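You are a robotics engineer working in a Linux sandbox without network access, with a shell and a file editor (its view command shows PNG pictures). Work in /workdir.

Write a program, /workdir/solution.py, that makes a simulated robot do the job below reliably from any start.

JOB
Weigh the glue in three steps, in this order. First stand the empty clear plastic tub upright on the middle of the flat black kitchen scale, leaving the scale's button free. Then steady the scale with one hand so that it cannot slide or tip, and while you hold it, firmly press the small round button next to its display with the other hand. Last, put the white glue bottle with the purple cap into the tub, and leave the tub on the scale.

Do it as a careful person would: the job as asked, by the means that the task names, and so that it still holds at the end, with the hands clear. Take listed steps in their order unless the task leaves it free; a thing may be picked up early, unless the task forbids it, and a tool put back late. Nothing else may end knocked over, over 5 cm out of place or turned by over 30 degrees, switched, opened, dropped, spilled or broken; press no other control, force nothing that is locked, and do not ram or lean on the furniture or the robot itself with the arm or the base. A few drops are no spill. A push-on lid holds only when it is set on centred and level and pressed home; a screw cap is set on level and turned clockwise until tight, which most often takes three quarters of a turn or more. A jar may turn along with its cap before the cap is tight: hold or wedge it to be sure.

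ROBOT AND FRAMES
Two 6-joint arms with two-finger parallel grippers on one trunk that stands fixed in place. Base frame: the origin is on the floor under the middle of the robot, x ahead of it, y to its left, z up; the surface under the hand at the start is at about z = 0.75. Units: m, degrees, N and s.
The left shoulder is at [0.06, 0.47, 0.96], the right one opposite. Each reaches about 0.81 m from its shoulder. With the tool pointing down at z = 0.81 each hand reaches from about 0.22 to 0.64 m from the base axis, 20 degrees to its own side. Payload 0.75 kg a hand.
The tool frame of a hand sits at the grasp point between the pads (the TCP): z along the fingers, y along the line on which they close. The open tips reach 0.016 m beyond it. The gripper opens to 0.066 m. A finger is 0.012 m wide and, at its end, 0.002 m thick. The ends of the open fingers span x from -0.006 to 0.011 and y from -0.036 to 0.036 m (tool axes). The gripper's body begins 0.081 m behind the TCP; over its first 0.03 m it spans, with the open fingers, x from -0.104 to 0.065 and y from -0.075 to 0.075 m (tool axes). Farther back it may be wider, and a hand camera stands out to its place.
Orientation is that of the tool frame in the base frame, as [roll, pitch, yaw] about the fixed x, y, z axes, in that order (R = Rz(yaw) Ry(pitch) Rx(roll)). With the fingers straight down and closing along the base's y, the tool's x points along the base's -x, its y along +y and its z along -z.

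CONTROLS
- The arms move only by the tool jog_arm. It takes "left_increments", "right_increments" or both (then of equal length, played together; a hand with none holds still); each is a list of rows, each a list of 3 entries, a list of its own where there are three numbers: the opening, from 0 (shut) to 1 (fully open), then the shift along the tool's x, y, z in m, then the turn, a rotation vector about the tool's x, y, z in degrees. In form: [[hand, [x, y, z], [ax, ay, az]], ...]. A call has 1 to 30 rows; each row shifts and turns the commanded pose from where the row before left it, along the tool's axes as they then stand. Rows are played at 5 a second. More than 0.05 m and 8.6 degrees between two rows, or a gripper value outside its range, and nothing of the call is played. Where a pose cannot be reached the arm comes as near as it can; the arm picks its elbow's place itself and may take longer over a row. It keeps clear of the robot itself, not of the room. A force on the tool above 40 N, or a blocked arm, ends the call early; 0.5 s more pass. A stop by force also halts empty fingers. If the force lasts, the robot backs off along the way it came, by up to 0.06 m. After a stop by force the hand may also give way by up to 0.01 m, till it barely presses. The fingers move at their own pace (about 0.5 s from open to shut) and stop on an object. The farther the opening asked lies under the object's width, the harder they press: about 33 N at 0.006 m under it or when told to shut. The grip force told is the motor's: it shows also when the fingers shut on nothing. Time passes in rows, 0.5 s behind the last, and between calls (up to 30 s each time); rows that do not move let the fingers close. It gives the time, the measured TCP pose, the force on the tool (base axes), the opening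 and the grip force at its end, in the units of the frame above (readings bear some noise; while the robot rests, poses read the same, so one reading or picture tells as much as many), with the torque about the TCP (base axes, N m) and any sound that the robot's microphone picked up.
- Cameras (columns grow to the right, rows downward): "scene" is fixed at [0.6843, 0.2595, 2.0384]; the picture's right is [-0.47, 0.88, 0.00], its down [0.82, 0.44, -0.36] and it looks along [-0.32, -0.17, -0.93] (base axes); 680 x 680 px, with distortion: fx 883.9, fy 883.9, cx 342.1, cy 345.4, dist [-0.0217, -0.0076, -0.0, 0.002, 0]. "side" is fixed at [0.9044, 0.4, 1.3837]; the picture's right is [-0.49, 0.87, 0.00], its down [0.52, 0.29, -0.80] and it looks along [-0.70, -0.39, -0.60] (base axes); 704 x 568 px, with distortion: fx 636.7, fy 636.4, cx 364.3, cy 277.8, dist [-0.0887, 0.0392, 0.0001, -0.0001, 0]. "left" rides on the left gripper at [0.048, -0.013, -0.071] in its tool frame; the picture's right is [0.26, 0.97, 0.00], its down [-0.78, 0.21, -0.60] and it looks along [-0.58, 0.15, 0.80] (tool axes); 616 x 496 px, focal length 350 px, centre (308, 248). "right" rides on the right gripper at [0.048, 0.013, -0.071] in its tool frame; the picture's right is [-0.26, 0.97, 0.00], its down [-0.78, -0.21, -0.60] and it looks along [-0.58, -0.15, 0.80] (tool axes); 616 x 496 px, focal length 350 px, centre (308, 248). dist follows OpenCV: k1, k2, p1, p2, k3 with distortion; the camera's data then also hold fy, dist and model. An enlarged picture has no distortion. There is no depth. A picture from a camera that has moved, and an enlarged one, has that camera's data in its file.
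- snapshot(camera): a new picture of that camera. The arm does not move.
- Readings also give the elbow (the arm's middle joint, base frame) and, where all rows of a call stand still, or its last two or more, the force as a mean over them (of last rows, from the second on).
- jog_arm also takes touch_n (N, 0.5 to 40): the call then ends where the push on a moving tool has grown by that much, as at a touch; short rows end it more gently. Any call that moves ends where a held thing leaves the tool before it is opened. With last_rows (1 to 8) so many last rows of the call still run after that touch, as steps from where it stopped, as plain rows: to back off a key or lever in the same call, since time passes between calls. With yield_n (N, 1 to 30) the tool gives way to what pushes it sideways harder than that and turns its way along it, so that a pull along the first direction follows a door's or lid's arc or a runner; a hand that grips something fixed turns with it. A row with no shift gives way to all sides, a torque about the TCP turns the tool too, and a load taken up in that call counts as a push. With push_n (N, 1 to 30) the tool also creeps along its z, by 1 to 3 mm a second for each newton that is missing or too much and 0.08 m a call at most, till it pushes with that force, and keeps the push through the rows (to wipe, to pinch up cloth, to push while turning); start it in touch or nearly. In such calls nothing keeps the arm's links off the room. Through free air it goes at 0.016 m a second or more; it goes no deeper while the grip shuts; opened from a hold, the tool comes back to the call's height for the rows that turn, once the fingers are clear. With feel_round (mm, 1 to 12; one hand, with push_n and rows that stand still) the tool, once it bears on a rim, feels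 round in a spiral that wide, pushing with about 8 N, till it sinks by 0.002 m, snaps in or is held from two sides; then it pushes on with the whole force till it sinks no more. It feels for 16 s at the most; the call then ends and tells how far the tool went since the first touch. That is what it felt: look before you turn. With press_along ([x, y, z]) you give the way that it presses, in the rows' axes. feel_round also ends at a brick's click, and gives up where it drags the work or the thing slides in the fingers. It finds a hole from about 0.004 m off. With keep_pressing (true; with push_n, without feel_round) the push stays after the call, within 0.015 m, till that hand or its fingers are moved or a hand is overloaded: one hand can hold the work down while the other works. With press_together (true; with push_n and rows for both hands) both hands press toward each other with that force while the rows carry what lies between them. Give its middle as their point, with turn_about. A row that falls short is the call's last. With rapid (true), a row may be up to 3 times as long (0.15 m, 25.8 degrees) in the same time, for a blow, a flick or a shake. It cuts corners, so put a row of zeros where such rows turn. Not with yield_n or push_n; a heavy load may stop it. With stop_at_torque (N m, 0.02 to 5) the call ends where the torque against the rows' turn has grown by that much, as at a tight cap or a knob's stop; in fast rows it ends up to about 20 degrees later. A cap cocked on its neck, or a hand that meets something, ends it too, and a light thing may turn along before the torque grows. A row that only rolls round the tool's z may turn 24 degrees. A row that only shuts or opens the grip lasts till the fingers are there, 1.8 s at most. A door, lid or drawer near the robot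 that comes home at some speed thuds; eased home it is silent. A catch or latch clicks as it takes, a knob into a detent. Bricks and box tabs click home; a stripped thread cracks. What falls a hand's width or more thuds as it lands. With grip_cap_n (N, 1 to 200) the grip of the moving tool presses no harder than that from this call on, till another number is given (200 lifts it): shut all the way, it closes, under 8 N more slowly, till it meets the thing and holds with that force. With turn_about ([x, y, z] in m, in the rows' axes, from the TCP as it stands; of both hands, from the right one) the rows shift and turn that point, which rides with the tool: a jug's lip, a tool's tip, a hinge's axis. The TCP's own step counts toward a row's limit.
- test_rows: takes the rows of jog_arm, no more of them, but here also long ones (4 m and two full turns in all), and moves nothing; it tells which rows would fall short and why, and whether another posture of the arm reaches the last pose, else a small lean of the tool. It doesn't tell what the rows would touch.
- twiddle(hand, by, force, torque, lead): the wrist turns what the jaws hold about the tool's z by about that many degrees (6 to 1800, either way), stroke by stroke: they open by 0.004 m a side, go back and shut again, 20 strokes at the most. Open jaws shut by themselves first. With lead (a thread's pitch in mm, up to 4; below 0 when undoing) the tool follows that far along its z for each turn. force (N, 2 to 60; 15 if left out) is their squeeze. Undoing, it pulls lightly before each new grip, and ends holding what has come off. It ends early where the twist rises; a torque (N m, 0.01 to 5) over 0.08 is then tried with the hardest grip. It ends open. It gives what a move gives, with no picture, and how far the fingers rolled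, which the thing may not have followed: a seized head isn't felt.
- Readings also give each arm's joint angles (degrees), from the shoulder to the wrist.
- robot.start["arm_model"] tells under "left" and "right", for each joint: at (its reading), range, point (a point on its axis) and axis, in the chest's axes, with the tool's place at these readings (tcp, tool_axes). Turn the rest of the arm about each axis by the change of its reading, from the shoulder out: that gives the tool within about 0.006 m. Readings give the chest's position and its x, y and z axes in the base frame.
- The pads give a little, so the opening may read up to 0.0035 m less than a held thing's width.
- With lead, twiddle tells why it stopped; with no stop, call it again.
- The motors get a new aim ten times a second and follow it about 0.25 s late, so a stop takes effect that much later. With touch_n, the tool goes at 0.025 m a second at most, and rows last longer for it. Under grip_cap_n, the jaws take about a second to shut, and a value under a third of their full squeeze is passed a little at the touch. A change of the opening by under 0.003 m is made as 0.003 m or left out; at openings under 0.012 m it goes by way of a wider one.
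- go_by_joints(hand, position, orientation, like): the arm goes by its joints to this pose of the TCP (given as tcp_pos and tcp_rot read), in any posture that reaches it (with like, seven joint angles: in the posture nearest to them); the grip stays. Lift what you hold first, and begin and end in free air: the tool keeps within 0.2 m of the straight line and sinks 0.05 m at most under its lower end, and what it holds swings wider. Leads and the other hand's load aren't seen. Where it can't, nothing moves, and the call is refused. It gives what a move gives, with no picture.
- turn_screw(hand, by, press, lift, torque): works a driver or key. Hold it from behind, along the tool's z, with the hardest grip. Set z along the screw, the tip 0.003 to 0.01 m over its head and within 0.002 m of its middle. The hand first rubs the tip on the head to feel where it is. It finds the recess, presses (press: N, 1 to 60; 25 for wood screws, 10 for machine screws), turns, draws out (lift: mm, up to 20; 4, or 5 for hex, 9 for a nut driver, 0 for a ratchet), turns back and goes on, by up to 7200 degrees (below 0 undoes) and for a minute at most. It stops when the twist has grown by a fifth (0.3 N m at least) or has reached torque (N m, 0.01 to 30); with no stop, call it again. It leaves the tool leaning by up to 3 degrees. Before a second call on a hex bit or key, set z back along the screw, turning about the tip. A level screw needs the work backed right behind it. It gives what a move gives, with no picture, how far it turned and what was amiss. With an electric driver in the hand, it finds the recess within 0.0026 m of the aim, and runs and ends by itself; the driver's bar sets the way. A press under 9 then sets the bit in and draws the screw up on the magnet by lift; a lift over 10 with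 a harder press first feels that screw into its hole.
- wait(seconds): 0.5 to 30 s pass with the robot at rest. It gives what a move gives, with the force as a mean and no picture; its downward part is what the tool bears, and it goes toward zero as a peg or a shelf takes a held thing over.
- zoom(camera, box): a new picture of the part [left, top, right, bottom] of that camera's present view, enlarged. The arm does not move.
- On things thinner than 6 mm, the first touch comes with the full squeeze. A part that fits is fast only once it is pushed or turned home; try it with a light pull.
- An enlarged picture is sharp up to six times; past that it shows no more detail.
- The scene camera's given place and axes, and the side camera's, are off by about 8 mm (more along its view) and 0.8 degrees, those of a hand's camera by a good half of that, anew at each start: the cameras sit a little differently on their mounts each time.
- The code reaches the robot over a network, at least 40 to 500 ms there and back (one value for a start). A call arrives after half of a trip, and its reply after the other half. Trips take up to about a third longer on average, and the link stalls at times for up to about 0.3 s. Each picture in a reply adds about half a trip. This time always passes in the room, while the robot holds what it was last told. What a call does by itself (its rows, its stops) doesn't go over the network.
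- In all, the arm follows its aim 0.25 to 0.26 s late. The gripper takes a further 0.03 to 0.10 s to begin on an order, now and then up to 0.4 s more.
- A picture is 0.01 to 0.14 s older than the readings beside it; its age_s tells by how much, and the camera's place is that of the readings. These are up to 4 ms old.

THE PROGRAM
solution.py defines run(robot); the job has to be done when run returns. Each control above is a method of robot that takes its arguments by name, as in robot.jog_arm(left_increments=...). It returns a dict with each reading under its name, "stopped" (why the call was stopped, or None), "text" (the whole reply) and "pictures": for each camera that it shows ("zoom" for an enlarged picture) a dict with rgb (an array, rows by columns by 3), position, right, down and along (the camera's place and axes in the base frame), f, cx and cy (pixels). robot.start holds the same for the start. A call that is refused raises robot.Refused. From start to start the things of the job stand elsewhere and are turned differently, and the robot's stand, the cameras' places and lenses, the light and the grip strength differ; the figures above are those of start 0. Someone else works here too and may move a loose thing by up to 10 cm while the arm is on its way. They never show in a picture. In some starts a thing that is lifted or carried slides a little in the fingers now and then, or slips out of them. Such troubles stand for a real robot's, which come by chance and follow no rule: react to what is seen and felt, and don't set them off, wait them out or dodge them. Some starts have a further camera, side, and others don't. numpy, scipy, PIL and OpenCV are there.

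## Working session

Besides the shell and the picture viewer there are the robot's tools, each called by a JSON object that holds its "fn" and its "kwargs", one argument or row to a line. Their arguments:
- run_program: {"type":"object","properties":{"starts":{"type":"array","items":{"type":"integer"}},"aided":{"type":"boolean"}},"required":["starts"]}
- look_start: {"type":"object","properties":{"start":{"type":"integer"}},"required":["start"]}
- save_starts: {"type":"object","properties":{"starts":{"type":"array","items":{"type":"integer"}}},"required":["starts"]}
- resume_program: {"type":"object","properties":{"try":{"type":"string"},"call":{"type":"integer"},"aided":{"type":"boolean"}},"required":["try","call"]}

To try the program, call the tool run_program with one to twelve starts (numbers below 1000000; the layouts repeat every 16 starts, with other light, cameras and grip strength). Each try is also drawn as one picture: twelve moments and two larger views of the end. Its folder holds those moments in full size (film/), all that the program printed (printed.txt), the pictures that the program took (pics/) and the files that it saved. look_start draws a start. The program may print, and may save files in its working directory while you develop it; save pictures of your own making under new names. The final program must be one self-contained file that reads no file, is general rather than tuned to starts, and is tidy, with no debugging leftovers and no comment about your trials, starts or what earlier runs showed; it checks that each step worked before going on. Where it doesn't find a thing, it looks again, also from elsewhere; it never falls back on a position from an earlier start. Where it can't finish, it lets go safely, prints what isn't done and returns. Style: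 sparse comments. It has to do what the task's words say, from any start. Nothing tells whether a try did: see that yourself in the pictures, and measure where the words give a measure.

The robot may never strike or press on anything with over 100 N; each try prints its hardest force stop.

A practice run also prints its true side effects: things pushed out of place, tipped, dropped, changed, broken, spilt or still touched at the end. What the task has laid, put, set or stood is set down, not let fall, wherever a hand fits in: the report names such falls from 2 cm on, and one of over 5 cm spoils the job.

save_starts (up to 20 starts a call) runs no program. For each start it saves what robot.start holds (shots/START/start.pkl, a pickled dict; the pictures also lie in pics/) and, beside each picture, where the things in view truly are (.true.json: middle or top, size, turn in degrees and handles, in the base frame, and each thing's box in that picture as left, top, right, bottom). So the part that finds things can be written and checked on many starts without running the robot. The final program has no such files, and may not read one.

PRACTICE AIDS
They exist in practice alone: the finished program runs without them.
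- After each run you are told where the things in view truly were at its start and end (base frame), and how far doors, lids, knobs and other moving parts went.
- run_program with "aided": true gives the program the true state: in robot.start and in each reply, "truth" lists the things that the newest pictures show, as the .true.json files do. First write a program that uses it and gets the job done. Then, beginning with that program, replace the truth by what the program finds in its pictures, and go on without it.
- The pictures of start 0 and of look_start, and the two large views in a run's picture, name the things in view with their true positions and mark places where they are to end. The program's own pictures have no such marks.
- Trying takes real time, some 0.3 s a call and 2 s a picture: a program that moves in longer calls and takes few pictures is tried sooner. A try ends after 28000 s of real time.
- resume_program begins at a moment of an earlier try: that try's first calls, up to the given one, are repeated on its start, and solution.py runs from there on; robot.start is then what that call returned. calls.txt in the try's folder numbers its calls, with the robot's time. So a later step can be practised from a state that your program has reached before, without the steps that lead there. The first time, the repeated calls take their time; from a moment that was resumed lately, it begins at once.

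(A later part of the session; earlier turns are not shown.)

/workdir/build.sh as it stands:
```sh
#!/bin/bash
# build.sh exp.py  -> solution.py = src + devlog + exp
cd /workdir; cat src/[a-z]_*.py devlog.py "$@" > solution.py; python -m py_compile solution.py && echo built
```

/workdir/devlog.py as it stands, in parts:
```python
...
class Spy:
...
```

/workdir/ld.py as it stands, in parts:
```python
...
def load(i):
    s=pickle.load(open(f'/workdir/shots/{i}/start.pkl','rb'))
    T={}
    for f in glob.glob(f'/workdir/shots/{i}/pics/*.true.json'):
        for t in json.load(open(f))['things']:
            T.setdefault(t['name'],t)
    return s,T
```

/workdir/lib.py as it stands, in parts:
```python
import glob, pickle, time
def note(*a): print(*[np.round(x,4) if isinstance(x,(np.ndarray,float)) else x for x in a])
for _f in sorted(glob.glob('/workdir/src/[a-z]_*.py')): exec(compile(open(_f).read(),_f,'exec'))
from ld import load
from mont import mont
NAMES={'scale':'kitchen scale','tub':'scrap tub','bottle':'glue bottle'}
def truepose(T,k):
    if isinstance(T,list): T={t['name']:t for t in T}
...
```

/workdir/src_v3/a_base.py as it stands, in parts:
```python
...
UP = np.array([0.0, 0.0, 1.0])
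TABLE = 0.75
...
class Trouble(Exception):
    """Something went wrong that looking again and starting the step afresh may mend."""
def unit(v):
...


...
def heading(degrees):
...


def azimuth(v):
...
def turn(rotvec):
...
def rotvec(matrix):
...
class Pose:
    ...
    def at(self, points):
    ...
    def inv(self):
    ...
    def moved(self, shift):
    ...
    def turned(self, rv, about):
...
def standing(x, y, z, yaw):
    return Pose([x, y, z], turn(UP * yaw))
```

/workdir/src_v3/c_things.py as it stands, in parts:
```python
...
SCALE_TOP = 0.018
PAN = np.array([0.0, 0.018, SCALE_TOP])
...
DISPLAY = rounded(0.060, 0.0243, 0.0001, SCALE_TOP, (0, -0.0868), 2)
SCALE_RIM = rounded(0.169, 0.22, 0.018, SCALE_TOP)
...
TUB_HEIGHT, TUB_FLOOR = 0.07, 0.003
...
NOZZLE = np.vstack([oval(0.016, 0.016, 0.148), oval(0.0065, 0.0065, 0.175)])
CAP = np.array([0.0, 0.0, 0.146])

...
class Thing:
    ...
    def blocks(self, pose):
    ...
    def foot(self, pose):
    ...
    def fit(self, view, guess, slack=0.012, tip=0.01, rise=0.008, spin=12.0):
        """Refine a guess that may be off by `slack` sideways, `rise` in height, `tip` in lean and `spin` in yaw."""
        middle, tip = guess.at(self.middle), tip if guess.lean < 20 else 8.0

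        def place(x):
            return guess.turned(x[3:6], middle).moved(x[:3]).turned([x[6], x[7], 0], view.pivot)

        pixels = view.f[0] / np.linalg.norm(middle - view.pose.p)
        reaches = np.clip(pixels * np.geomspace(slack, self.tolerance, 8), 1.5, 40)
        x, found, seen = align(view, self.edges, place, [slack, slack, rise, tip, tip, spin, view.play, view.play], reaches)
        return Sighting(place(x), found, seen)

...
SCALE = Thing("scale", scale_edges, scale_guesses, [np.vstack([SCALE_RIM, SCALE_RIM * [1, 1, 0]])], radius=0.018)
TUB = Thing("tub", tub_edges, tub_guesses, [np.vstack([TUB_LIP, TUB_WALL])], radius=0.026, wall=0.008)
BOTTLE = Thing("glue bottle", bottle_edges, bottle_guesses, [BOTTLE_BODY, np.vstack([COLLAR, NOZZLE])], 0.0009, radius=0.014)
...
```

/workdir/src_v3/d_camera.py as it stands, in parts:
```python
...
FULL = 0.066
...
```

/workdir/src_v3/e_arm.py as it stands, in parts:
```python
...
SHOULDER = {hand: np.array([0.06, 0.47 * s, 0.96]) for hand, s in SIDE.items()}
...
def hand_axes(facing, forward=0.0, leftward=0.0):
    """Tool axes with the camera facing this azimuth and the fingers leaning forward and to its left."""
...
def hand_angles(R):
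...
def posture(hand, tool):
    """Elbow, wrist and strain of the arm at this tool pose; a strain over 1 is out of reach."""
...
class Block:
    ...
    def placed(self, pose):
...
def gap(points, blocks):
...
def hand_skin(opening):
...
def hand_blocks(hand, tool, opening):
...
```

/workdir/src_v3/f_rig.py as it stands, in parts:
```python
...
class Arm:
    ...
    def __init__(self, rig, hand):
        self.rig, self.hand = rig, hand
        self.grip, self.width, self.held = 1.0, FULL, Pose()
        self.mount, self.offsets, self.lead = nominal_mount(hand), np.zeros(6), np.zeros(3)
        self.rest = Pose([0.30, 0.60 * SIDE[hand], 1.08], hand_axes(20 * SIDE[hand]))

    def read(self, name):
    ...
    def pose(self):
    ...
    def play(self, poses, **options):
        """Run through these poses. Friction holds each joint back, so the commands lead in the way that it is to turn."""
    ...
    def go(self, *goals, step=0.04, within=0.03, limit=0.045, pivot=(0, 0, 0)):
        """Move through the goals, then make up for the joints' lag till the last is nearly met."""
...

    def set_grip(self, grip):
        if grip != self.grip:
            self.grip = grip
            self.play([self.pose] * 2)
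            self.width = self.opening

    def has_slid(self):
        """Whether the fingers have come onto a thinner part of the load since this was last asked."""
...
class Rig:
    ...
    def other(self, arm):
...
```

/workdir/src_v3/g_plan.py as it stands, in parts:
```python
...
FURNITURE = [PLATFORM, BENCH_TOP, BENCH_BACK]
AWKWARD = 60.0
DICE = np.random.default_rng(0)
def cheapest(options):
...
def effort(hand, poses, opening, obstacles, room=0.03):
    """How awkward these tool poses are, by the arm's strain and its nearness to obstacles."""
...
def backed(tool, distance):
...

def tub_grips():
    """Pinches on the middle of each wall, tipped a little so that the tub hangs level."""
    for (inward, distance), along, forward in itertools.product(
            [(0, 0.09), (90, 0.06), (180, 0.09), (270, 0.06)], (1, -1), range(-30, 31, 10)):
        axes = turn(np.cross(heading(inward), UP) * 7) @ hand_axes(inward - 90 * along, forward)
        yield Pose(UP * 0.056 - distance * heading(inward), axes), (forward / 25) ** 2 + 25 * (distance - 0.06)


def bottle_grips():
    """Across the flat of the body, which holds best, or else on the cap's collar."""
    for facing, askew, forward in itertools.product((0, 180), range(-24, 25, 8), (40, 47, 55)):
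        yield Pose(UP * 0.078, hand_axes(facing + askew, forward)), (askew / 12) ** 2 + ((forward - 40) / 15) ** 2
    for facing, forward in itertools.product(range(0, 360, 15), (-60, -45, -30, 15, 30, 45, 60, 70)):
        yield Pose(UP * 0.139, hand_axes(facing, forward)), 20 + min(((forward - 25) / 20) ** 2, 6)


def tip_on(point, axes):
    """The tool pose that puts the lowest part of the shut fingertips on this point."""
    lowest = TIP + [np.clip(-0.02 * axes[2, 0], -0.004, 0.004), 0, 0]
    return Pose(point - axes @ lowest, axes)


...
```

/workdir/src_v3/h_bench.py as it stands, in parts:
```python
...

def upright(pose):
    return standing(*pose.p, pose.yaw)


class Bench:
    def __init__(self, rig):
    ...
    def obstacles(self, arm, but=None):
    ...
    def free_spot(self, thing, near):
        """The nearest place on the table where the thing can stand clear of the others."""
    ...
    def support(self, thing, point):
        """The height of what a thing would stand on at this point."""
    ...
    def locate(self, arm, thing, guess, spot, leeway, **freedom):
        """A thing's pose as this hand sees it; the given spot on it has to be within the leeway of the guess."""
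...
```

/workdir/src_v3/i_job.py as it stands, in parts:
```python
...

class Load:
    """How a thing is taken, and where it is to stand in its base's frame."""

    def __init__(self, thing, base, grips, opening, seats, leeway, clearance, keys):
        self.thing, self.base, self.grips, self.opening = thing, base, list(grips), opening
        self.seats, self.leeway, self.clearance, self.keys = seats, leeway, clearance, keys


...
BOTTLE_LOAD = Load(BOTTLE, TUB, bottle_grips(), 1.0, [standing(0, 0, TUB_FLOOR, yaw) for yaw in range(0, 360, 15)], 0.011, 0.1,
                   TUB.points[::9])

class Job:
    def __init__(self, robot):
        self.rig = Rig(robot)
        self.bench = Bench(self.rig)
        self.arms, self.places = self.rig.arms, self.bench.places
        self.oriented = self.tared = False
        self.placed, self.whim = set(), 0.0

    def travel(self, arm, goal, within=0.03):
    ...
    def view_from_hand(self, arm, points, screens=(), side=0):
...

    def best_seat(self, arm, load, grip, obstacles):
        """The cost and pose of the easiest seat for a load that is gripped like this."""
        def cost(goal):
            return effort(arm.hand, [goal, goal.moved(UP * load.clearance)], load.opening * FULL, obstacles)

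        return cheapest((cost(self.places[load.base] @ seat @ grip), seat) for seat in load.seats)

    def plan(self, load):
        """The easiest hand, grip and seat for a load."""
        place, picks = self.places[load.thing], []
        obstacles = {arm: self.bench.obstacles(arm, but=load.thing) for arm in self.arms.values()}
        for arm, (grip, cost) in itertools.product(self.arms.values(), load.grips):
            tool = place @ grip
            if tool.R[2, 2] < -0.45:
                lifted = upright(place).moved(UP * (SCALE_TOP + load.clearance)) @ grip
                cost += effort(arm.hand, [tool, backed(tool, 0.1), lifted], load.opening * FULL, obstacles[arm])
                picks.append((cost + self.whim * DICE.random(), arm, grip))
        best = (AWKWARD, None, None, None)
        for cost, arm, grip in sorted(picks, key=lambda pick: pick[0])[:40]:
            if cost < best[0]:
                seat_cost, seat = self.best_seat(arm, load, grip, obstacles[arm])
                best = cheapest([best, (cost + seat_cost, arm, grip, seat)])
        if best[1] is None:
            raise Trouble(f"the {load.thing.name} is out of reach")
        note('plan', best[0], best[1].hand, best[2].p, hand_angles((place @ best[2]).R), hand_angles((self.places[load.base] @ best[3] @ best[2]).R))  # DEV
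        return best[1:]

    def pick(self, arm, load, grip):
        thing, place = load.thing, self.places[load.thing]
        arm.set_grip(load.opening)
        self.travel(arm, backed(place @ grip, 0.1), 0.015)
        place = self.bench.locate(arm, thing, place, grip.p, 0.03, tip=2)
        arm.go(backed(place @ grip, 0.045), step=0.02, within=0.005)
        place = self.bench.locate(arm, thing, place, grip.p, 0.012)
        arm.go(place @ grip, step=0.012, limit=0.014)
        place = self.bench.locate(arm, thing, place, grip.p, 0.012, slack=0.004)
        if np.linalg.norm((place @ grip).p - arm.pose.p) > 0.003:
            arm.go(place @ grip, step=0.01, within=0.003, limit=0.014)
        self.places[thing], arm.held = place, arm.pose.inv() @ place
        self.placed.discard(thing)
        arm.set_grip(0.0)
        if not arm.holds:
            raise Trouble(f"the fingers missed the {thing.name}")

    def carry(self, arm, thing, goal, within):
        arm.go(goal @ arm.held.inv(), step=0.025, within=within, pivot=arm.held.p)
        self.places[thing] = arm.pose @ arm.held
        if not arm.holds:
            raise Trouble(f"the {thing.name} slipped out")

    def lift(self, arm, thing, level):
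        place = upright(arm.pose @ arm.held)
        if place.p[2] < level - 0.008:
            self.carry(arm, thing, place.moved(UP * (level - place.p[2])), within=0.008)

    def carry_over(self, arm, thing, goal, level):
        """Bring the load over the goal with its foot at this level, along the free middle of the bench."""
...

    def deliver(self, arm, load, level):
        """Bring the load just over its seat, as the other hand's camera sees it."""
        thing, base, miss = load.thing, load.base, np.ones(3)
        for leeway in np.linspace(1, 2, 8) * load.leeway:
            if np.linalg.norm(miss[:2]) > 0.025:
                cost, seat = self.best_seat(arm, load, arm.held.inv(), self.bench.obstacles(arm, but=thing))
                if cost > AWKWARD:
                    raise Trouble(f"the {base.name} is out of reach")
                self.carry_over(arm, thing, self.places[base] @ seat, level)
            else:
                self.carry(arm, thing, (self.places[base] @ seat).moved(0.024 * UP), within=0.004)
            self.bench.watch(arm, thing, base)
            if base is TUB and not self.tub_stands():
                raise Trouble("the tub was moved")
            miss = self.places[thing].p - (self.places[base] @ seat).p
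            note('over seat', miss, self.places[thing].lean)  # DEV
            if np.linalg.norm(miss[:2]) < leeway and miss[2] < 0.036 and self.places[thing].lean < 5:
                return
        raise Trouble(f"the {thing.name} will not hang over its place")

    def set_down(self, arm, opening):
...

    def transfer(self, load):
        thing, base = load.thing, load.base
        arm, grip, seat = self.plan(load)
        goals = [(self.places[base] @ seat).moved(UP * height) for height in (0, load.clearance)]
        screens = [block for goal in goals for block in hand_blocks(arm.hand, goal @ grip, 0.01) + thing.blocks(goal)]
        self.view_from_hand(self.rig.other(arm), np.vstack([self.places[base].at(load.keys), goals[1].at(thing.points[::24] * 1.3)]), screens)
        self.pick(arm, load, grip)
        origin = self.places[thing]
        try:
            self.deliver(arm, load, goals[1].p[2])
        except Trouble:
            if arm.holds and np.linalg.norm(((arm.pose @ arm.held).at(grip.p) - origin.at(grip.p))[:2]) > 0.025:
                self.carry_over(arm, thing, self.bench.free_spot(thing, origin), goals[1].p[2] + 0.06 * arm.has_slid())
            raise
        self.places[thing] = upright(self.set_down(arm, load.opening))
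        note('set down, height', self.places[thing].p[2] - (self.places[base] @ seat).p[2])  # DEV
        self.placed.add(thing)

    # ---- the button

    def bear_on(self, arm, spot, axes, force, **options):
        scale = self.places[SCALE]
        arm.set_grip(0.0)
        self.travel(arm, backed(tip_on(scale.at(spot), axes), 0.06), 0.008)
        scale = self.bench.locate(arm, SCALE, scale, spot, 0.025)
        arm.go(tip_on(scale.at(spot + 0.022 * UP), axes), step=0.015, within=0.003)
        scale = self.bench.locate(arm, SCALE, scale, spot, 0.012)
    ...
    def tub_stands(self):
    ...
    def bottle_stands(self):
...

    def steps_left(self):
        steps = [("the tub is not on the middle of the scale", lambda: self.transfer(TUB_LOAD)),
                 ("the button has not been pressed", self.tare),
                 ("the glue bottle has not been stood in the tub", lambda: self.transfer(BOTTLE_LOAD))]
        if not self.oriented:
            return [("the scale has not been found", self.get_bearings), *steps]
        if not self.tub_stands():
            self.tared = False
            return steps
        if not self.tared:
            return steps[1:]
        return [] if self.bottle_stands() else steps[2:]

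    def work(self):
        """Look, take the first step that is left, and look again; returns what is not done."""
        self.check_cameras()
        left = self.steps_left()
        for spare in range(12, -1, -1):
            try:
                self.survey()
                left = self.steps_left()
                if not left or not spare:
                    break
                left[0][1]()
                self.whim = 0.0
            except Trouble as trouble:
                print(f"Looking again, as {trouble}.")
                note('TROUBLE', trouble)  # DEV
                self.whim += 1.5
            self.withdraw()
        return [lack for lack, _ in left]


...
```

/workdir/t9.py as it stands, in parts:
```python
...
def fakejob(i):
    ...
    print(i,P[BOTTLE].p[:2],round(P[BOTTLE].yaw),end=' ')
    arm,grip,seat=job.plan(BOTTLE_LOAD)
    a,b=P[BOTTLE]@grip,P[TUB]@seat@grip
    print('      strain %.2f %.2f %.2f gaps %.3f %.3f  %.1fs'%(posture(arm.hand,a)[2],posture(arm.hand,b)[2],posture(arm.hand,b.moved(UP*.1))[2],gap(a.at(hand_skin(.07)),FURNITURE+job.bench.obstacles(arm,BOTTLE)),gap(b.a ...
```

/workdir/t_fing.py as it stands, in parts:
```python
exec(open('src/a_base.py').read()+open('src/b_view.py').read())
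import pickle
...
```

View /workdir/runs/018_start22/film.png

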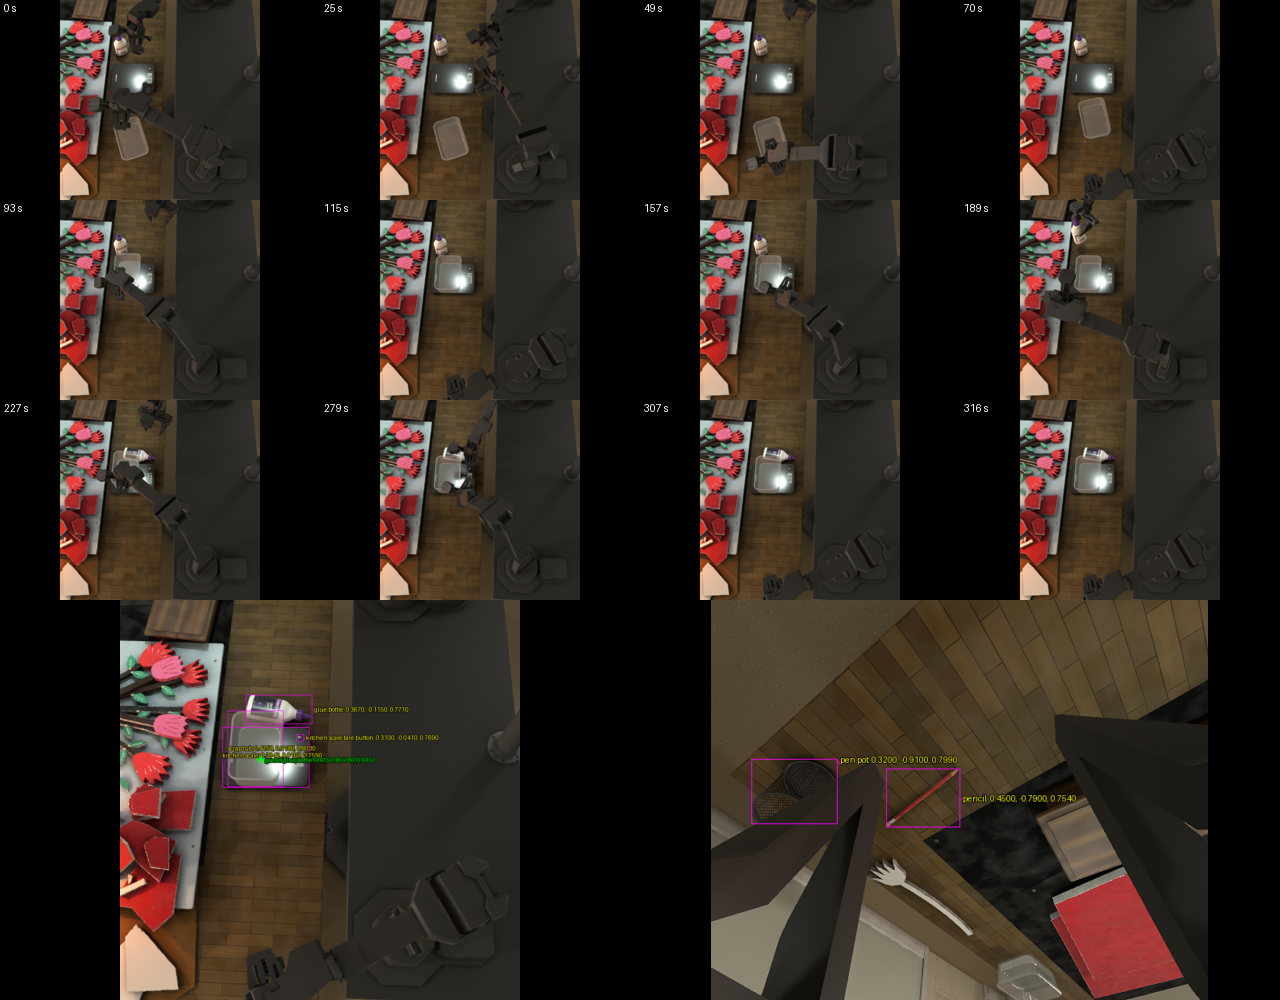

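```bash
cd /workdir && python - <<'EOF'
import re
def sub(f,a,b):
    s=open(f).read(); assert s.count(a)==1,(f,a,s.count(a)); open(f,'w').write(s.replace(a,b))
sub('src/f_rig.py','''    def set_grip(self, grip):
        if grip != self.grip:
            self.grip = grip
            self.play([self.pose] * 2)
            self.width = self.opening
''','''    def set_grip(self, grip, force=200):
        if (grip, force) != (self.grip, self.force):
            self.grip, self.force = grip, force
            self.play([self.pose] * (2 if force == 200 else 8), grip_cap_n=force)
            self.width = self.opening
''')
sub('src/f_rig.py','self.grip, self.width, self.held = 1.0, FULL, Pose()','self.grip, self.force, self.width, self.held = 1.0, 200, FULL, Pose()')
sub('src/c_things.py','CAP = np.array([0.0, 0.0, 0.146])','CAP, NECK = 0.146 * UP, 0.14 * UP')
sub('src/g_plan.py','''    for facing, forward in itertools.product(range(0, 360, 15), (-60, -45, -30, 15, 30, 45, 60, 70)):
        yield Pose(UP * 0.139, hand_axes(facing, forward)), 20 + min(((forward - 25) / 20) ** 2, 6)
''','''    for facing, forward in itertools.product(range(0, 360, 15), (-30, -15, 0, 15, 30, 45)):
        axes = hand_axes(facing, forward)
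        yield Pose(NECK - 0.004 * axes[:, 2], axes), 20 + ((forward - 25) / 20) ** 2


def fallen(place):
    return place.lean > 25


def taking(place, grip):
    """The tool pose for a grip. A fallen bottle is to swing upright in the fingers, so the hand does not lean with it."""
    if fallen(place):
        return (upright(place) @ grip).moved(place.at(NECK) - upright(place).at(NECK))
    return place @ grip


def suits(place, grip):
    """Whether the fingers come from above, and onto a fallen bottle's collar squarely."""
    tool = taking(place, grip)
    _, across, along = place.R[:, 2] @ tool.R
    return tool.R[2, 2] < -0.45 and (not fallen(place) or grip.p[2] > 0.13 and abs(across) < 0.14 and along < 0.3)
''')
sub('src/h_bench.py','''def upright(pose):
    return standing(*pose.p, pose.yaw)


''','')
sub('src/a_base.py','''    return Pose([x, y, z], turn(UP * yaw))
''','''    return Pose([x, y, z], turn(UP * yaw))


def upright(pose):
    return standing(*pose.p, pose.yaw)
''')
sub('src/i_job.py','''            tool = place @ grip
            if tool.R[2, 2] < -0.45:
                lifted''','''            if suits(place, grip):
                tool = taking(place, grip)
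                lifted''')
s=open('src/i_job.py').read()
a=s.index('    def pick('); b=s.index('    def carry(')
s=s[:a]+'''    def pick(self, arm, load, grip):
        thing, place = load.thing, self.places[load.thing]
        arm.set_grip(load.opening)
        self.travel(arm, backed(taking(place, grip), 0.1), 0.015)
        place = self.bench.locate(arm, thing, place, grip.p, 0.03, tip=2)
        arm.go(backed(taking(place, grip), 0.045), step=0.02, within=0.005)
        place = self.bench.locate(arm, thing, place, grip.p, 0.012)
        arm.go(taking(place, grip), step=0.012, limit=0.014)
        place = self.bench.locate(arm, thing, place, grip.p, 0.012, slack=0.004)
        if np.linalg.norm(taking(place, grip).p - arm.pose.p) > 0.003:
            arm.go(taking(place, grip), step=0.01, within=0.003, limit=0.014)
        self.places[thing], arm.held = place, arm.pose.inv() @ place
        self.placed.discard(thing)
        if fallen(place):
            self.swing_upright(arm, place, grip)
        arm.set_grip(0.0)
        if not arm.holds:
            raise Trouble(f"the fingers missed the {thing.name}")

    def swing_upright(self, arm, place, grip):
        """Hold the fallen bottle's collar lightly, and raise it over the foot."""
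        arm.set_grip(0.0, force=SWING_FORCE)
        tool, swing = arm.pose, unit(np.cross(place.R[:, 2], UP)) * place.lean
        arc = [place.turned(swing * share, place.p).at(NECK) for share in np.linspace(0.1, 1, 10)]
        arm.go(*(tool.moved(point - place.at(NECK)) for point in arc), step=0.012)
        arm.held = grip.inv()

'''+s[b:]
s=s.replace('''class Load:''','''SWING_FORCE = 6


class Load:''')
open('src/i_job.py','w').write(s)
EOF
cat > exp_resume.py <<'EOF'


# ---- development only: go on from the middle of an earlier try
class _Restart:
    def __init__(s, robot):
        s._r = robot; start = dict(robot.wait(seconds=0.5)); pics = {}
        for c in ('scene', 'side', 'left', 'right'):
            try: pics[c] = robot.snapshot(camera=c)['pictures'][c]
            except robot.Refused: pass
        start['pictures'] = pics; s.start = start; s.Refused = robot.Refused
    def __getattr__(s, n): return getattr(s._r, n)
def run(robot):
    job = Job(Spy(_Restart(robot))); job.placed.add(TUB); job.tared = True
    print(job.work())
EOF
./build.sh exp_resume.py; python t9.py 2>&1 | cut -c1-170; tail -3 runs/018_start22/calls.txt; tail -2 runs/018_start16/calls.txt
```

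```text
built
0 [ 0.367 -0.275] 103 plan 4.2386 right [0.    0.    0.078] [95. 40.  0.] [36. 40.  0.]
      strain 0.55 0.79 0.27 gaps 0.074 0.024  0.9s
1 [ 0.404 -0.382] -91 plan 2.2197 right [0.    0.    0.078] [89. 40. -0.] [26. 40.  0.]
      strain 0.59 0.53 0.10 gaps 0.074 0.027  0.7s
2 [ 0.498 -0.24 ] -115 plan 0.2844 right [0.    0.    0.078] [65. 40. -0.] [18. 40. -0.]
      strain 0.33 0.02 0.09 gaps 0.071 0.027  0.5s
3 [ 0.443 -0.348] -144 plan 4.9331 right [0.    0.    0.078] [44. 40.  0.] [-16.  40.   0.]
      strain 0.70 0.58 0.74 gaps 0.074 0.024  0.6s
4 [ 0.531 -0.203] -136 plan 12.2182 right [0.    0.    0.078] [60. 47. -0.] [17. 47. -0.]
      strain 0.47 0.72 0.85 gaps 0.042 0.016  0.5s
5 [ 0.331 -0.2  ] -85 plan 1.5579 right [0.    0.    0.078] [95. 40. -0.] [-0. 40.  0.]
      strain 0.49 0.34 0.51 gaps 0.074 0.027  0.7s
6 [ 0.468 -0.146] 28 plan 14.3292 right [0.    0.    0.078] [20. 40.  0.] [ 8. 40.  0.]
      strain 0.97 0.31 0.48 gaps 0.017 0.025  0.5s
7 [ 0.351 -0.273] 123 plan 12.0644 right [0.    0.    0.078] [-49.  40.   0.] [25. 40. -0.]
      strain 0.63 0.47 0.63 gaps 0.063 0.014  1.4s
8 [ 0.42  -0.311] 93 plan 2.0813 right [0.    0.    0.078] [85. 40.  0.] [-15.  40.   0.]
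      strain 0.49 0.27 0.44 gaps 0.074 0.025  0.7s
9 [ 0.42  -0.223] 169 plan 5.7675 right [0.    0.    0.078] [153.  40.   0.] [-22.  40.   0.]
      strain 0.69 0.27 0.38 gaps 0.053 0.027  0.6s
10 [ 0.255 -0.251] -80 plan 10.4725 right [0.    0.    0.078] [116.  40.  -0.] [-4. 40.  0.]
      strain 0.68 0.24 0.41 gaps 0.015 0.027  0.7s
11 [ 0.387 -0.247] 165 plan 8.0975 right [0.    0.    0.078] [-15.  40.   0.] [ 4. 40.  0.]
      strain 0.46 0.72 0.88 gaps 0.074 0.019  1.2s
12 [ 0.467 -0.214] -143 plan 7.643 right [0.    0.    0.078] [61. 40.  0.] [-14.  40.   0.]
      strain 0.64 0.53 0.69 gaps 0.074 0.024  0.6s
13 [ 0.407 -0.141] -157 plan 3.4299 right [0.    0.    0.078] [15. 40. -0.] [-0. 40.  0.]
      strain 0.66 0.39 0.56 gaps 0.024 0.025  0.6s
14 [ 0.404 -0.09 ] 19 plan 21.5153 right [-0.0027  0.0007  0.1428] [ 4. 45. -0.] [84. 45.  0.]
      strain 0.12 0.26 0.41 gaps 0.047 0.067  0.9s
15 [ 0.288 -0.348] 41 plan 25.5926 right [-0.0014 -0.0014  0.1435] [86. 30. -0.] [56. 30. -0.]
      strain 0.24 0.60 0.91 gaps 0.070 0.071  0.8s
210 314.8 s zoom
211 315.4 s zoom
212 316.3 s zoom
167 232.2 s zoom
168 233.0 s zoom
```

{"fn": "resume_program", "kwargs": {
  "try": "018_start22",
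  "call": 192,
  "aided": true
}}

```text
start 22: the program ran to its end; ended at 366 s after 75 calls; force stops 0; side effects: none; picture: runs/019_start22/film.png
truly, at the start (base frame, m): scrap tub middle [0.378, 0.343, 0.785], turned 110.0 degrees; kitchen scale pan top [0.412, 0.017, 0.768], turned -89.0 degrees; kitchen scale middle [0.394, 0.016, 0.759], turned -89.0 degrees; kitchen scale tare button middle [0.309, -0.041, 0.769], slid to -0.0 (shut 0.0, open 0.002); glue bottle middle [0.468, -0.146, 0.837], turned 28.0 degrees; foam offcut middle [0.629, 0.301, 0.819], turned 96.0 degrees; foam offcut middle [0.654, 0.279, 0.81], turned 144.0 degrees; foam offcut middle [0.642, 0.367, 0.786], turned 65.0 degrees; foam offcut middle [0.628, 0.183, 0.789], turned 3.0 degrees; foam offcut middle [0.672, 0.179, 0.823], turned 94.0 degrees; foam flower middle [0.756, -0.017, 0.791], turned 90.0 degrees; foam flower middle [0.759, -0.095, 0.791], turned 90.0 degrees; foam bar middle [0.681, 0.378, 0.795], turned 29.0 degrees; foam tulip middle [0.771, -0.045, 0.807], turned 90.0 degrees; foam scrap middle [0.689, 0.357, 0.793], turned 102.0 degrees; foam offcut middle [0.681, 0.172, 0.806], turned 67.0 degrees
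truly, at the end (base frame, m): scrap tub middle [0.415, 0.018, 0.803], turned 91.0 degrees; kitchen scale pan top [0.412, 0.016, 0.768], turned -89.0 degrees; kitchen scale middle [0.394, 0.016, 0.759], turned -89.0 degrees; kitchen scale tare button middle [0.31, -0.041, 0.769], slid to -0.0 (shut 0.0, open 0.002); glue bottle middle [0.367, -0.115, 0.771], turned 81.0 degrees; pencil middle [0.45, -0.79, 0.754], turned 96.0 degrees; pen pot middle [0.32, -0.91, 0.799], turned 90.0 degrees; wooden box lid middle [0.65, -0.476, 0.819], turned to -0.0 degrees (shut 0.0, open 100.0)
truly, parts that move: kitchen scale tare button slides from 0 (shut) to 2 (open) mm: -0 at the start, -0 to 2 on the way, -0 at the end; wooden box lid turns from 0 (shut) to 100 (open) degrees: -0 at the start, -0 to -0 on the way, -0 at the end
Looking again, as the glue bottle is out of reach.
Looking again, as the glue bottle is out of reach.
Looking again, as the glue bottle is out of reach.
Looking again, as the glue bottle is out of reach.
Looking again, as the glue bottle is out of reach.
Looking again, as the glue bottle is out of reach.
Looking again, as the glue bottle is out of reach.
Looking again, as the glue bottle is out of reach.
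Looking again, as the glue bottle is out of reach.
Looking again, as the glue bottle is out of reach.
Looking again, as the glue bottle is out of reach.
['the glue bottle has not been stood in the tub']
```

```bash
cd /workdir && cat > t17.py <<'EOF'
exec(open('t9.py').read().split("if __name__")[0])
job=fakejob(6); P=job.places; P[TUB]=P[SCALE]@Pose(PAN)
def lying(x,y,yaw):
    R=turn(UP*yaw)@turn([90,0,0]); return Pose(np.array([x,y,.771])-R@BOTTLE.middle,R)
P[BOTTLE]=place=lying(.369,-.117,-98); print(place.at(NECK),place.lean)
for arm in job.arms.values():
    ob=job.bench.obstacles(arm,BOTTLE)
    for grip,c in BOTTLE_LOAD.grips:
        if suits(place,grip):
            t=taking(place,grip); l=upright(place).moved(UP*.118)@grip
            print(arm.hand,hand_angles(t.R).round(),'%.0f'%c,[ '%.1f'%effort(arm.hand,[p],.066,ob) for p in (t,backed(t,.1),l)],'strain %.2f'%posture(arm.hand,t)[2],'gap %.3f'%gap(t.at(hand_skin(.07)),ob),'%.3f'%gap(t.at(hand_skin(.07)),FURNITURE))
EOF
python t17.py
```

```text
[ 0.31701093 -0.10969341  0.771     ] 89.99999999999999
left [ -8. -15.   0.] 24 ['170.2', '193.1', '303.5'] strain 1.70 gap -0.003 0.028
left [-8. -0.  0.] 22 ['141.5', '151.4', '272.7'] strain 1.41 gap -0.004 0.032
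left [-8. 15. -0.] 20 ['115.6', '113.1', '239.3'] strain 1.16 gap 0.005 0.028
left [-8. 30.  0.] 20 ['57.4', '2.5', '205.4'] strain 0.95 gap 0.000 0.018
left [-8. 45.  0.] 21 ['79.7', '17.6', '173.4'] strain 0.81 gap -0.004 0.008
left [172. -30.   0.] 28 ['305.7', '2.5', '205.4'] strain 0.95 gap 0.001 -0.024
left [172. -15.   0.] 24 ['115.6', '113.1', '239.3'] strain 1.16 gap 0.005 -0.004
left [172.  -0.   0.] 22 ['141.5', '151.4', '272.7'] strain 1.41 gap -0.004 0.032
left [172.  15.  -0.] 20 ['170.2', '193.1', '303.5'] strain 1.70 gap -0.003 0.028
right [ -8. -15.   0.] 24 ['72.7', '0.0', '127.4'] strain 0.00 gap -0.003 0.028
right [-8. -0.  0.] 22 ['74.7', '0.0', '6.7'] strain 0.00 gap -0.004 0.032
right [-8. 15. -0.] 20 ['31.8', '0.0', '1.1'] strain 0.00 gap 0.005 0.028
right [-8. 30.  0.] 20 ['51.9', '0.1', '0.2'] strain 0.30 gap 0.000 0.018
right [-8. 45.  0.] 21 ['78.1', '17.3', '0.0'] strain 0.60 gap -0.004 0.008
right [172. -30.   0.] 28 ['299.9', '0.0', '0.3'] strain 0.00 gap 0.001 -0.024
right [172. -15.   0.] 24 ['74.1', '0.0', '1.1'] strain 0.07 gap 0.005 -0.004
right [172.  -0.   0.] 22 ['75.0', '0.3', '6.7'] strain 0.38 gap -0.004 0.032
right [172.  15.  -0.] 20 ['73.4', '0.7', '127.4'] strain 0.57 gap -0.003 0.028
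```

```bash
cd /workdir && python - <<'EOF'
def sub(f,a,b):
    s=open(f).read(); assert s.count(a)==1,(f,a,s.count(a)); open(f,'w').write(s.replace(a,b))
def between(f,a,b,new):
    s=open(f).read(); i=s.index(a); j=s.index(b,i); open(f,'w').write(s[:i]+new+s[j:])
between('src/g_plan.py','def tub_grips','def tip_on','''class Grip:
    """The tool's pose in a thing's frame as the thing is taken, and as it is carried."""

    def __init__(self, taken, opening, cost, carried=None):
        self.taken, self.opening, self.cost, self.carried = taken, opening, cost, carried or taken


def tub_grips(place):
    """Pinches on the middle of each wall, tipped a little so that the tub hangs level."""
    for (inward, distance), along, forward in itertools.product(
            [(0, 0.09), (90, 0.06), (180, 0.09), (270, 0.06)], (1, -1), range(-30, 31, 10)):
        axes = turn(np.cross(heading(inward), UP) * 7) @ hand_axes(inward - 90 * along, forward)
        yield Grip(Pose(UP * 0.056 - distance * heading(inward), axes), 0.8, (forward / 25) ** 2 + 25 * (distance - 0.06))


def bottle_grips(place):
    """Across the flat of the body, which holds best, or else on the cap's collar, about which a fallen bottle can swing."""
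    def on_collar(axes):
        return Pose(NECK - 0.004 * axes[:, 2], axes)

    if place.lean > 25:
        for end, forward, roll in itertools.product((0, 180), range(-30, 46, 15), (-30, -15, 0, 15, 30)):
            level = hand_axes(azimuth(place.R[:, 2]) + end, forward)
            taken = on_collar(turn(UP * roll) @ place.R.T @ level)
            if taken.R[2, 2] < 0.3:
                yield Grip(taken, 0.7, (forward / 30) ** 2 + (roll / 15) ** 2, on_collar(upright(place).R.T @ level))
        return
    for facing, askew, forward in itertools.product((0, 180), range(-24, 25, 8), (40, 47, 55)):
        yield Grip(Pose(UP * 0.078, hand_axes(facing + askew, forward)), 1.0, (askew / 12) ** 2 + ((forward - 40) / 15) ** 2)
    for facing, forward in itertools.product(range(0, 360, 15), (-30, -15, 15, 30, 45)):
        yield Grip(on_collar(hand_axes(facing, forward)), 0.9, 20 + ((forward - 25) / 20) ** 2)


''')
between('src/i_job.py','SWING_FORCE = 6','class Job','''SWING_FORCE = 6


class Load:
    """How a thing is taken, and where it is to stand in its base's frame."""

    def __init__(self, thing, base, grips, seats, leeway, clearance, keys):
        self.thing, self.base, self.grips = thing, base, grips
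        self.seats, self.leeway, self.clearance, self.keys = seats, leeway, clearance, keys


TUB_LOAD = Load(TUB, SCALE, tub_grips, [standing(*PAN, yaw) for yaw in (0, 180)], 0.005, 0.06,
                np.vstack([DISPLAY, SCALE_RIM[::4]]))
BOTTLE_LOAD = Load(BOTTLE, TUB, bottle_grips, [standing(0, 0, TUB_FLOOR, yaw) for yaw in range(0, 360, 15)], 0.011, 0.1,
                   TUB.points[::9])


''')
between('src/i_job.py','    def best_seat','    def carry(','''    def seats(self, load):
        return [self.places[load.base] @ seat for seat in load.seats]

    def best_seat(self, arm, load, seats, tool, opening):
        """The cost and number of the easiest seat for a load in whose frame the tool lies like this."""
        obstacles = self.bench.obstacles(arm, but=load.thing)
        return min((effort(arm.hand, [seat @ tool, seat.moved(UP * load.clearance) @ tool], opening * FULL, obstacles), k)
                   for k, seat in enumerate(seats))

    def plan(self, load, seats):
        """The easiest hand, grip and seat for a load."""
        place, picks = self.places[load.thing], []
        lifted = upright(place).moved(UP * (SCALE_TOP + load.clearance))
        for arm in self.arms.values():
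            obstacles = self.bench.obstacles(arm, but=load.thing)
            for grip in load.grips(place):
                tool = place @ grip.taken
                if tool.R[2, 2] < -0.45:
                    cost = effort(arm.hand, [tool, backed(tool, 0.1), lifted @ grip.carried], grip.opening * FULL, obstacles)
                    picks.append((cost + grip.cost + self.whim * DICE.random(), arm, grip))
        best = (AWKWARD + 4 * self.whim, None, None, None)
        for cost, arm, grip in sorted(picks, key=lambda pick: pick[0])[:40]:
            if cost < best[0]:
                seat_cost, k = self.best_seat(arm, load, seats, grip.carried, grip.opening)
                best = cheapest([best, (cost + seat_cost, arm, grip, seats[k])])
        if best[1] is None:
            raise Trouble(f"the {load.thing.name} is out of reach")
        note('plan', best[0], best[1].hand, best[2].taken.p, hand_angles((place @ best[2].taken).R), hand_angles((best[3] @ best[2].carried).R))  # DEV
        return best[1:]

    def pick(self, arm, thing, grip):
        place, tool = self.places[thing], grip.taken
        arm.set_grip(grip.opening)
        self.travel(arm, backed(place @ tool, 0.1), 0.015)
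        place = self.bench.locate(arm, thing, place, tool.p, 0.03, tip=2)
        arm.go(backed(place @ tool, 0.045), step=0.02, within=0.005)
        place = self.bench.locate(arm, thing, place, tool.p, 0.012)
        arm.go(place @ tool, step=0.012, limit=0.014)
        place = self.bench.locate(arm, thing, place, tool.p, 0.012, slack=0.004)
        if np.linalg.norm(place.at(tool.p) - arm.pose.p) > 0.003:
            arm.go(place @ tool, step=0.01, within=0.003, limit=0.014)
        self.places[thing], arm.held = place, arm.pose.inv() @ place
        self.placed.discard(thing)
        if grip.carried is not tool:
            self.swing_upright(arm, place, grip)
        arm.set_grip(0.0)
        if not arm.holds:
            raise Trouble(f"the fingers missed the {thing.name}")

    def swing_upright(self, arm, place, grip):
        """Hold the fallen bottle's collar lightly, and raise it over the foot."""
        arm.set_grip(0.0, force=SWING_FORCE)
        tool, neck, swing = arm.pose, place.at(NECK), unit(np.cross(place.R[:, 2], UP)) * place.lean
        roll = rotvec((upright(place) @ grip.carried).R @ tool.R.T)
        arm.held = grip.carried.inv()
        arm.go(*(tool.turned(roll * share, neck).moved(place.turned(swing * share, place.p).at(NECK) - neck)
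                 for share in np.linspace(0.1, 1, 10)), step=0.012)

''')
sub('src/i_job.py','''    def deliver(self, arm, load, level):''','''    def deliver(self, arm, load, opening, level):''')
sub('src/i_job.py','''                cost, seat = self.best_seat(arm, load, arm.held.inv(), self.bench.obstacles(arm, but=thing))
                if cost > AWKWARD:
                    raise Trouble(f"the {base.name} is out of reach")
                self.carry_over(arm, thing, self.places[base] @ seat, level)
            else:
                self.carry(arm, thing, (self.places[base] @ seat).moved(0.024 * UP), within=0.004)
''','''                cost, k = self.best_seat(arm, load, self.seats(load), arm.held.inv(), opening)
                if cost > AWKWARD:
                    raise Trouble(f"the {base.name} is out of reach")
                self.carry_over(arm, thing, self.seats(load)[k], level)
            else:
                self.carry(arm, thing, self.seats(load)[k].moved(0.024 * UP), within=0.004)
''')
sub('src/i_job.py','miss = self.places[thing].p - (self.places[base] @ seat).p','miss = self.places[thing].p - self.seats(load)[k].p')
between('src/i_job.py','    def transfer','    # ---- the button','''    def transfer(self, load):
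        thing = load.thing
        arm, grip, seat = self.plan(load, self.seats(load))
        goals = [seat, seat.moved(UP * load.clearance)]
        screens = [block for goal in goals for block in hand_blocks(arm.hand, goal @ grip.carried, 0.01) + thing.blocks(goal)]
        points = np.vstack([self.places[load.base].at(load.keys), goals[1].at(thing.points[::24] * 1.3)])
        self.view_from_hand(self.rig.other(arm), points, screens)
        self.pick(arm, thing, grip)
        origin, grasp = upright(self.places[thing]), arm.pose.p
        try:
            self.deliver(arm, load, grip.opening, goals[1].p[2])
        except Trouble:
            if arm.holds and np.linalg.norm((arm.pose.p - grasp)[:2]) > 0.025:
                self.carry_over(arm, thing, self.bench.free_spot(thing, origin), goals[1].p[2] + 0.06 * arm.has_slid())
            raise
        self.places[thing] = upright(self.set_down(arm, grip.opening))
        note('set down, height', self.places[thing].p[2] - seat.p[2])  # DEV
        self.placed.add(thing)

''')
EOF
cat > t17.py <<'EOF'
exec(open('t9.py').read().split("if __name__")[0])
def lying(x,y,yaw):
    R=turn(UP*yaw)@turn([90,0,0]); return Pose(np.array([x,y,.771])-R@BOTTLE.middle,R)
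note=lambda *a:None
rng=np.random.default_rng(1); ok=n=0
for i in range(16):
  job=fakejob(i); P=job.places; P[TUB]=P[SCALE]@Pose(PAN); job.whim=3
  for k in range(4):
    while 1:
        place=lying(rng.uniform(.24,.5),rng.uniform(-.4,-.05),rng.uniform(0,360)); pts=place.at(BOTTLE.points)
        if gap(pts,SCALE.blocks(P[SCALE])+TUB.blocks(P[TUB]))>0 and pts[:,0].min()>.19 and pts[:,0].max()<.58: break
    P[BOTTLE]=place; n+=1
    try: job.plan(BOTTLE_LOAD,job.seats(BOTTLE_LOAD)); ok+=1
    except Trouble: print(i,'foot',place.p[:2].round(2),'neck',place.at(NECK)[:2].round(2),'tub',P[TUB].p[:2].round(2))
print(ok,n)
EOF
sed -i 's/job.plan(BOTTLE_LOAD)/job.plan(BOTTLE_LOAD,job.seats(BOTTLE_LOAD))/; s/a,b=P\[BOTTLE\]@grip,P\[TUB\]@seat@grip/a,b=P[BOTTLE]@grip.taken,seat@grip.carried/' t9.py
./build.sh exp_resume.py; time python t17.py
```

```text
built
1 foot [ 0.38 -0.31] neck [ 0.24 -0.31] tub [ 0.45 -0.02]
4 foot [ 0.34 -0.12] neck [ 0.48 -0.1 ] tub [0.49 0.05]
4 foot [ 0.38 -0.15] neck [ 0.25 -0.19] tub [0.49 0.05]
5 foot [ 0.29 -0.09] neck [ 0.22 -0.21] tub [0.42 0.  ]
6 foot [ 0.39 -0.25] neck [ 0.45 -0.12] tub [0.41 0.02]
7 foot [ 0.33 -0.25] neck [ 0.36 -0.12] tub [0.41 0.07]
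11 foot [ 0.39 -0.19] neck [ 0.31 -0.08] tub [0.37 0.07]
11 foot [ 0.52 -0.21] neck [ 0.43 -0.1 ] tub [0.37 0.07]
13 foot [ 0.57 -0.16] neck [ 0.44 -0.1 ] tub [0.34 0.04]
14 foot [ 0.4  -0.37] neck [ 0.26 -0.36] tub [0.38 0.06]
15 foot [ 0.42 -0.18] neck [ 0.54 -0.11] tub [0.45 0.04]
53 64
real	0m14.496s
user	0m14.429s
sys	0m0.212s
```

```bash
cd /workdir && python - <<'EOF'
def sub(f,a,b):
    s=open(f).read(); assert s.count(a)==1,(f,a,s.count(a)); open(f,'w').write(s.replace(a,b))
def between(f,a,b,new):
    s=open(f).read(); i=s.index(a); j=s.index(b,i); open(f,'w').write(s[:i]+new+s[j:])
J='src/i_job.py'
between(J,'class Load:','class Job','''class Load:
    """How a thing is taken, and where it is to stand in its base's frame."""

    def __init__(self, thing, grips, seats, clearance, base=None, landmarks=None, leeway=None):
        self.thing, self.grips, self.seats, self.clearance = thing, grips, seats, clearance
        self.base, self.landmarks, self.leeway = base, landmarks, leeway


TUB_LOAD = Load(TUB, tub_grips, [standing(*PAN, yaw) for yaw in (0, 180)], clearance=0.06,
                base=SCALE, landmarks=np.vstack([DISPLAY, SCALE_RIM[::4]]), leeway=0.005)
BOTTLE_LOAD = Load(BOTTLE, bottle_grips, [standing(0, 0, TUB_FLOOR, yaw) for yaw in range(0, 360, 15)], clearance=0.1,
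                   base=TUB, landmarks=TUB.points[::9], leeway=0.011)


''')
sub(J,'return [self.places[load.base] @ seat for seat in load.seats]','return [self.places.get(load.base, Pose()) @ seat for seat in load.seats]')
sub(J,'def best_seat(self, arm, load, seats, tool, opening):','def best_seat(self, arm, load, tool, opening):')
sub(J,'for k, seat in enumerate(seats))','for k, seat in enumerate(self.seats(load)))')
sub(J,'def plan(self, load, seats):','def plan(self, load):')
sub(J,'self.best_seat(arm, load, seats, grip.carried, grip.opening)','self.best_seat(arm, load, grip.carried, grip.opening)')
sub(J,'arm, grip, seats[k])','arm, grip, self.seats(load)[k])')
sub(J,'self.best_seat(arm, load, self.seats(load), arm.held.inv(), opening)','self.best_seat(arm, load, arm.held.inv(), opening)')
sub(J,'self.plan(load, self.seats(load))','self.plan(load)')
sub(J,'load.keys','load.landmarks')
sub(J,'''    # ---- the button
''','''    def set_aside(self):
        """Stand the bottle on a free part of the table, turned handily for the nearer arm."""
        place = self.places[BOTTLE]
        spot = self.bench.free_spot(BOTTLE, place).p
        outward = azimuth(spot - SHOULDER["left" if spot[1] > 0 else "right"])
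        seats = [standing(*spot, outward + end + askew) for end in (0, 180) for askew in range(-45, 46, 15)]
        clearance = 0.1 if np.linalg.norm((place.p - self.places[TUB].p)[:2]) < 0.12 else 0.01
        arm, grip, seat = self.plan(Load(BOTTLE, bottle_grips, seats, clearance))
        self.pick(arm, BOTTLE, grip)
        self.carry_over(arm, BOTTLE, seat, TABLE + SCALE_TOP + clearance)
        self.carry(arm, BOTTLE, seat.moved(0.025 * UP), within=0.03)
        self.set_down(arm, 1.0)

    # ---- the button
''')
between(J,'    def steps_left','    def work','''    def steps_left(self):
        steps = [("the tub is not on the middle of the scale", lambda: self.transfer(TUB_LOAD)),
                 ("the button has not been pressed", self.tare),
                 ("the glue bottle has not been stood in the tub", lambda: self.transfer(BOTTLE_LOAD))]
        if not self.oriented:
            return [("the scale has not been found", self.get_bearings), *steps]
        self.tared &= self.tub_stands()
        if self.tared and self.bottle_stands():
            return []
        steps = steps[self.tub_stands() + self.tared:]
        bottle = self.places[BOTTLE]
        if fallen(bottle):
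            return [("the glue bottle has fallen over", self.set_aside), *steps]
        if not self.tared and self.bench.support(BOTTLE, bottle.p) > TABLE:
            return [("the glue bottle is in the way", self.set_aside), *steps]
        return steps

''')
sub('src/g_plan.py','    if place.lean > 25:','    if fallen(place):')
sub('src/a_base.py','''    return standing(*pose.p, pose.yaw)
''','''    return standing(*pose.p, pose.yaw)


def fallen(pose):
    return pose.lean > 25
''')
sub('src/c_things.py','tip if guess.lean < 20 else 8.0','8.0 if fallen(guess) else tip')
s=open('t17.py').read().replace("job.plan(BOTTLE_LOAD,job.seats(BOTTLE_LOAD))","job.set_aside()").replace("job.whim=3","job.whim=3; job.pick=job.carry_over=job.carry=job.set_down=lambda *a,**k:None"); open('t17.py','w').write(s)
s=open('t9.py').read().replace("job.plan(BOTTLE_LOAD,job.seats(BOTTLE_LOAD))","job.plan(BOTTLE_LOAD)"); open('t9.py','w').write(s)
EOF
./build.sh exp_resume.py; time python t17.py
```

```text
built
5 foot [ 0.29 -0.09] neck [ 0.22 -0.21] tub [0.42 0.  ]
13 foot [ 0.57 -0.16] neck [ 0.44 -0.1 ] tub [0.34 0.04]
62 64
real	0m12.262s
user	0m12.069s
sys	0m0.356s
```

{"fn": "resume_program", "kwargs": {
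  "try": "018_start22",
  "call": 192,
  "aided": true
}}

```text
start 22: the program crashed; ended at 363 s after 41 calls; force stops 0; side effects: none; picture: runs/020_start22/film.png
truly, at the start (base frame, m): scrap tub middle [0.378, 0.343, 0.785], turned 110.0 degrees; kitchen scale pan top [0.412, 0.017, 0.768], turned -89.0 degrees; kitchen scale middle [0.394, 0.016, 0.759], turned -89.0 degrees; kitchen scale tare button middle [0.309, -0.041, 0.769], slid to -0.0 (shut 0.0, open 0.002); glue bottle middle [0.468, -0.146, 0.837], turned 28.0 degrees; foam offcut middle [0.629, 0.301, 0.819], turned 96.0 degrees; foam offcut middle [0.654, 0.279, 0.81], turned 144.0 degrees; foam offcut middle [0.642, 0.367, 0.786], turned 65.0 degrees; foam offcut middle [0.628, 0.183, 0.789], turned 3.0 degrees; foam offcut middle [0.672, 0.179, 0.823], turned 94.0 degrees; foam flower middle [0.756, -0.017, 0.791], turned 90.0 degrees; foam flower middle [0.759, -0.095, 0.791], turned 90.0 degrees; foam bar middle [0.681, 0.378, 0.795], turned 29.0 degrees; foam tulip middle [0.771, -0.045, 0.807], turned 90.0 degrees; foam scrap middle [0.689, 0.357, 0.793], turned 102.0 degrees; foam offcut middle [0.681, 0.172, 0.806], turned 67.0 degrees
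truly, at the end (base frame, m): scrap tub middle [0.415, 0.018, 0.803], turned 91.0 degrees; kitchen scale pan top [0.412, 0.016, 0.768], turned -89.0 degrees; kitchen scale middle [0.394, 0.016, 0.759], turned -89.0 degrees; kitchen scale tare button middle [0.31, -0.041, 0.769], slid to -0.0 (shut 0.0, open 0.002); glue bottle middle [0.367, -0.115, 0.771], turned 81.0 degrees; pencil middle [0.45, -0.79, 0.754], turned 96.0 degrees; pen pot middle [0.32, -0.91, 0.799], turned 90.0 degrees; wooden box lid middle [0.65, -0.476, 0.819], turned to -0.0 degrees (shut 0.0, open 100.0)
truly, parts that move: kitchen scale tare button slides from 0 (shut) to 2 (open) mm: -0 at the start, -0 to -0 on the way, -0 at the end; wooden box lid turns from 0 (shut) to 100 (open) degrees: -0 at the start, -0 to -0 on the way, -0 at the end
Traceback (most recent call last):
  File "solution.py", line 1444, in run
    print(job.work())
          ~~~~~~~~^^
  File "solution.py", line 1361, in work
    left = self.steps_left()
  File "solution.py", line 1346, in steps_left
    steps = steps[self.tub_stands() + self.tared:]
            ~~~~~^^^^^^^^^^^^^^^^^^^^^^^^^^^^^^^^^
TypeError: slice indices must be integers or None or have an __index__ method
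```

```bash
cd /workdir && python - <<'EOF'
def sub(f,a,b):
    s=open(f).read(); assert s.count(a)==1,(f,a,s.count(a)); open(f,'w').write(s.replace(a,b))
J='src/i_job.py'
sub(J,'''        self.tared &= self.tub_stands()
        if self.tared and self.bottle_stands():
            return []
        steps = steps[self.tub_stands() + self.tared:]
''','''        if not self.tub_stands():
            self.tared = False
        elif not self.tared:
            steps = steps[1:]
        elif not self.bottle_stands():
            steps = steps[2:]
        else:
            return []
''')
EOF
./build.sh exp_resume.py
```

```text
built
```

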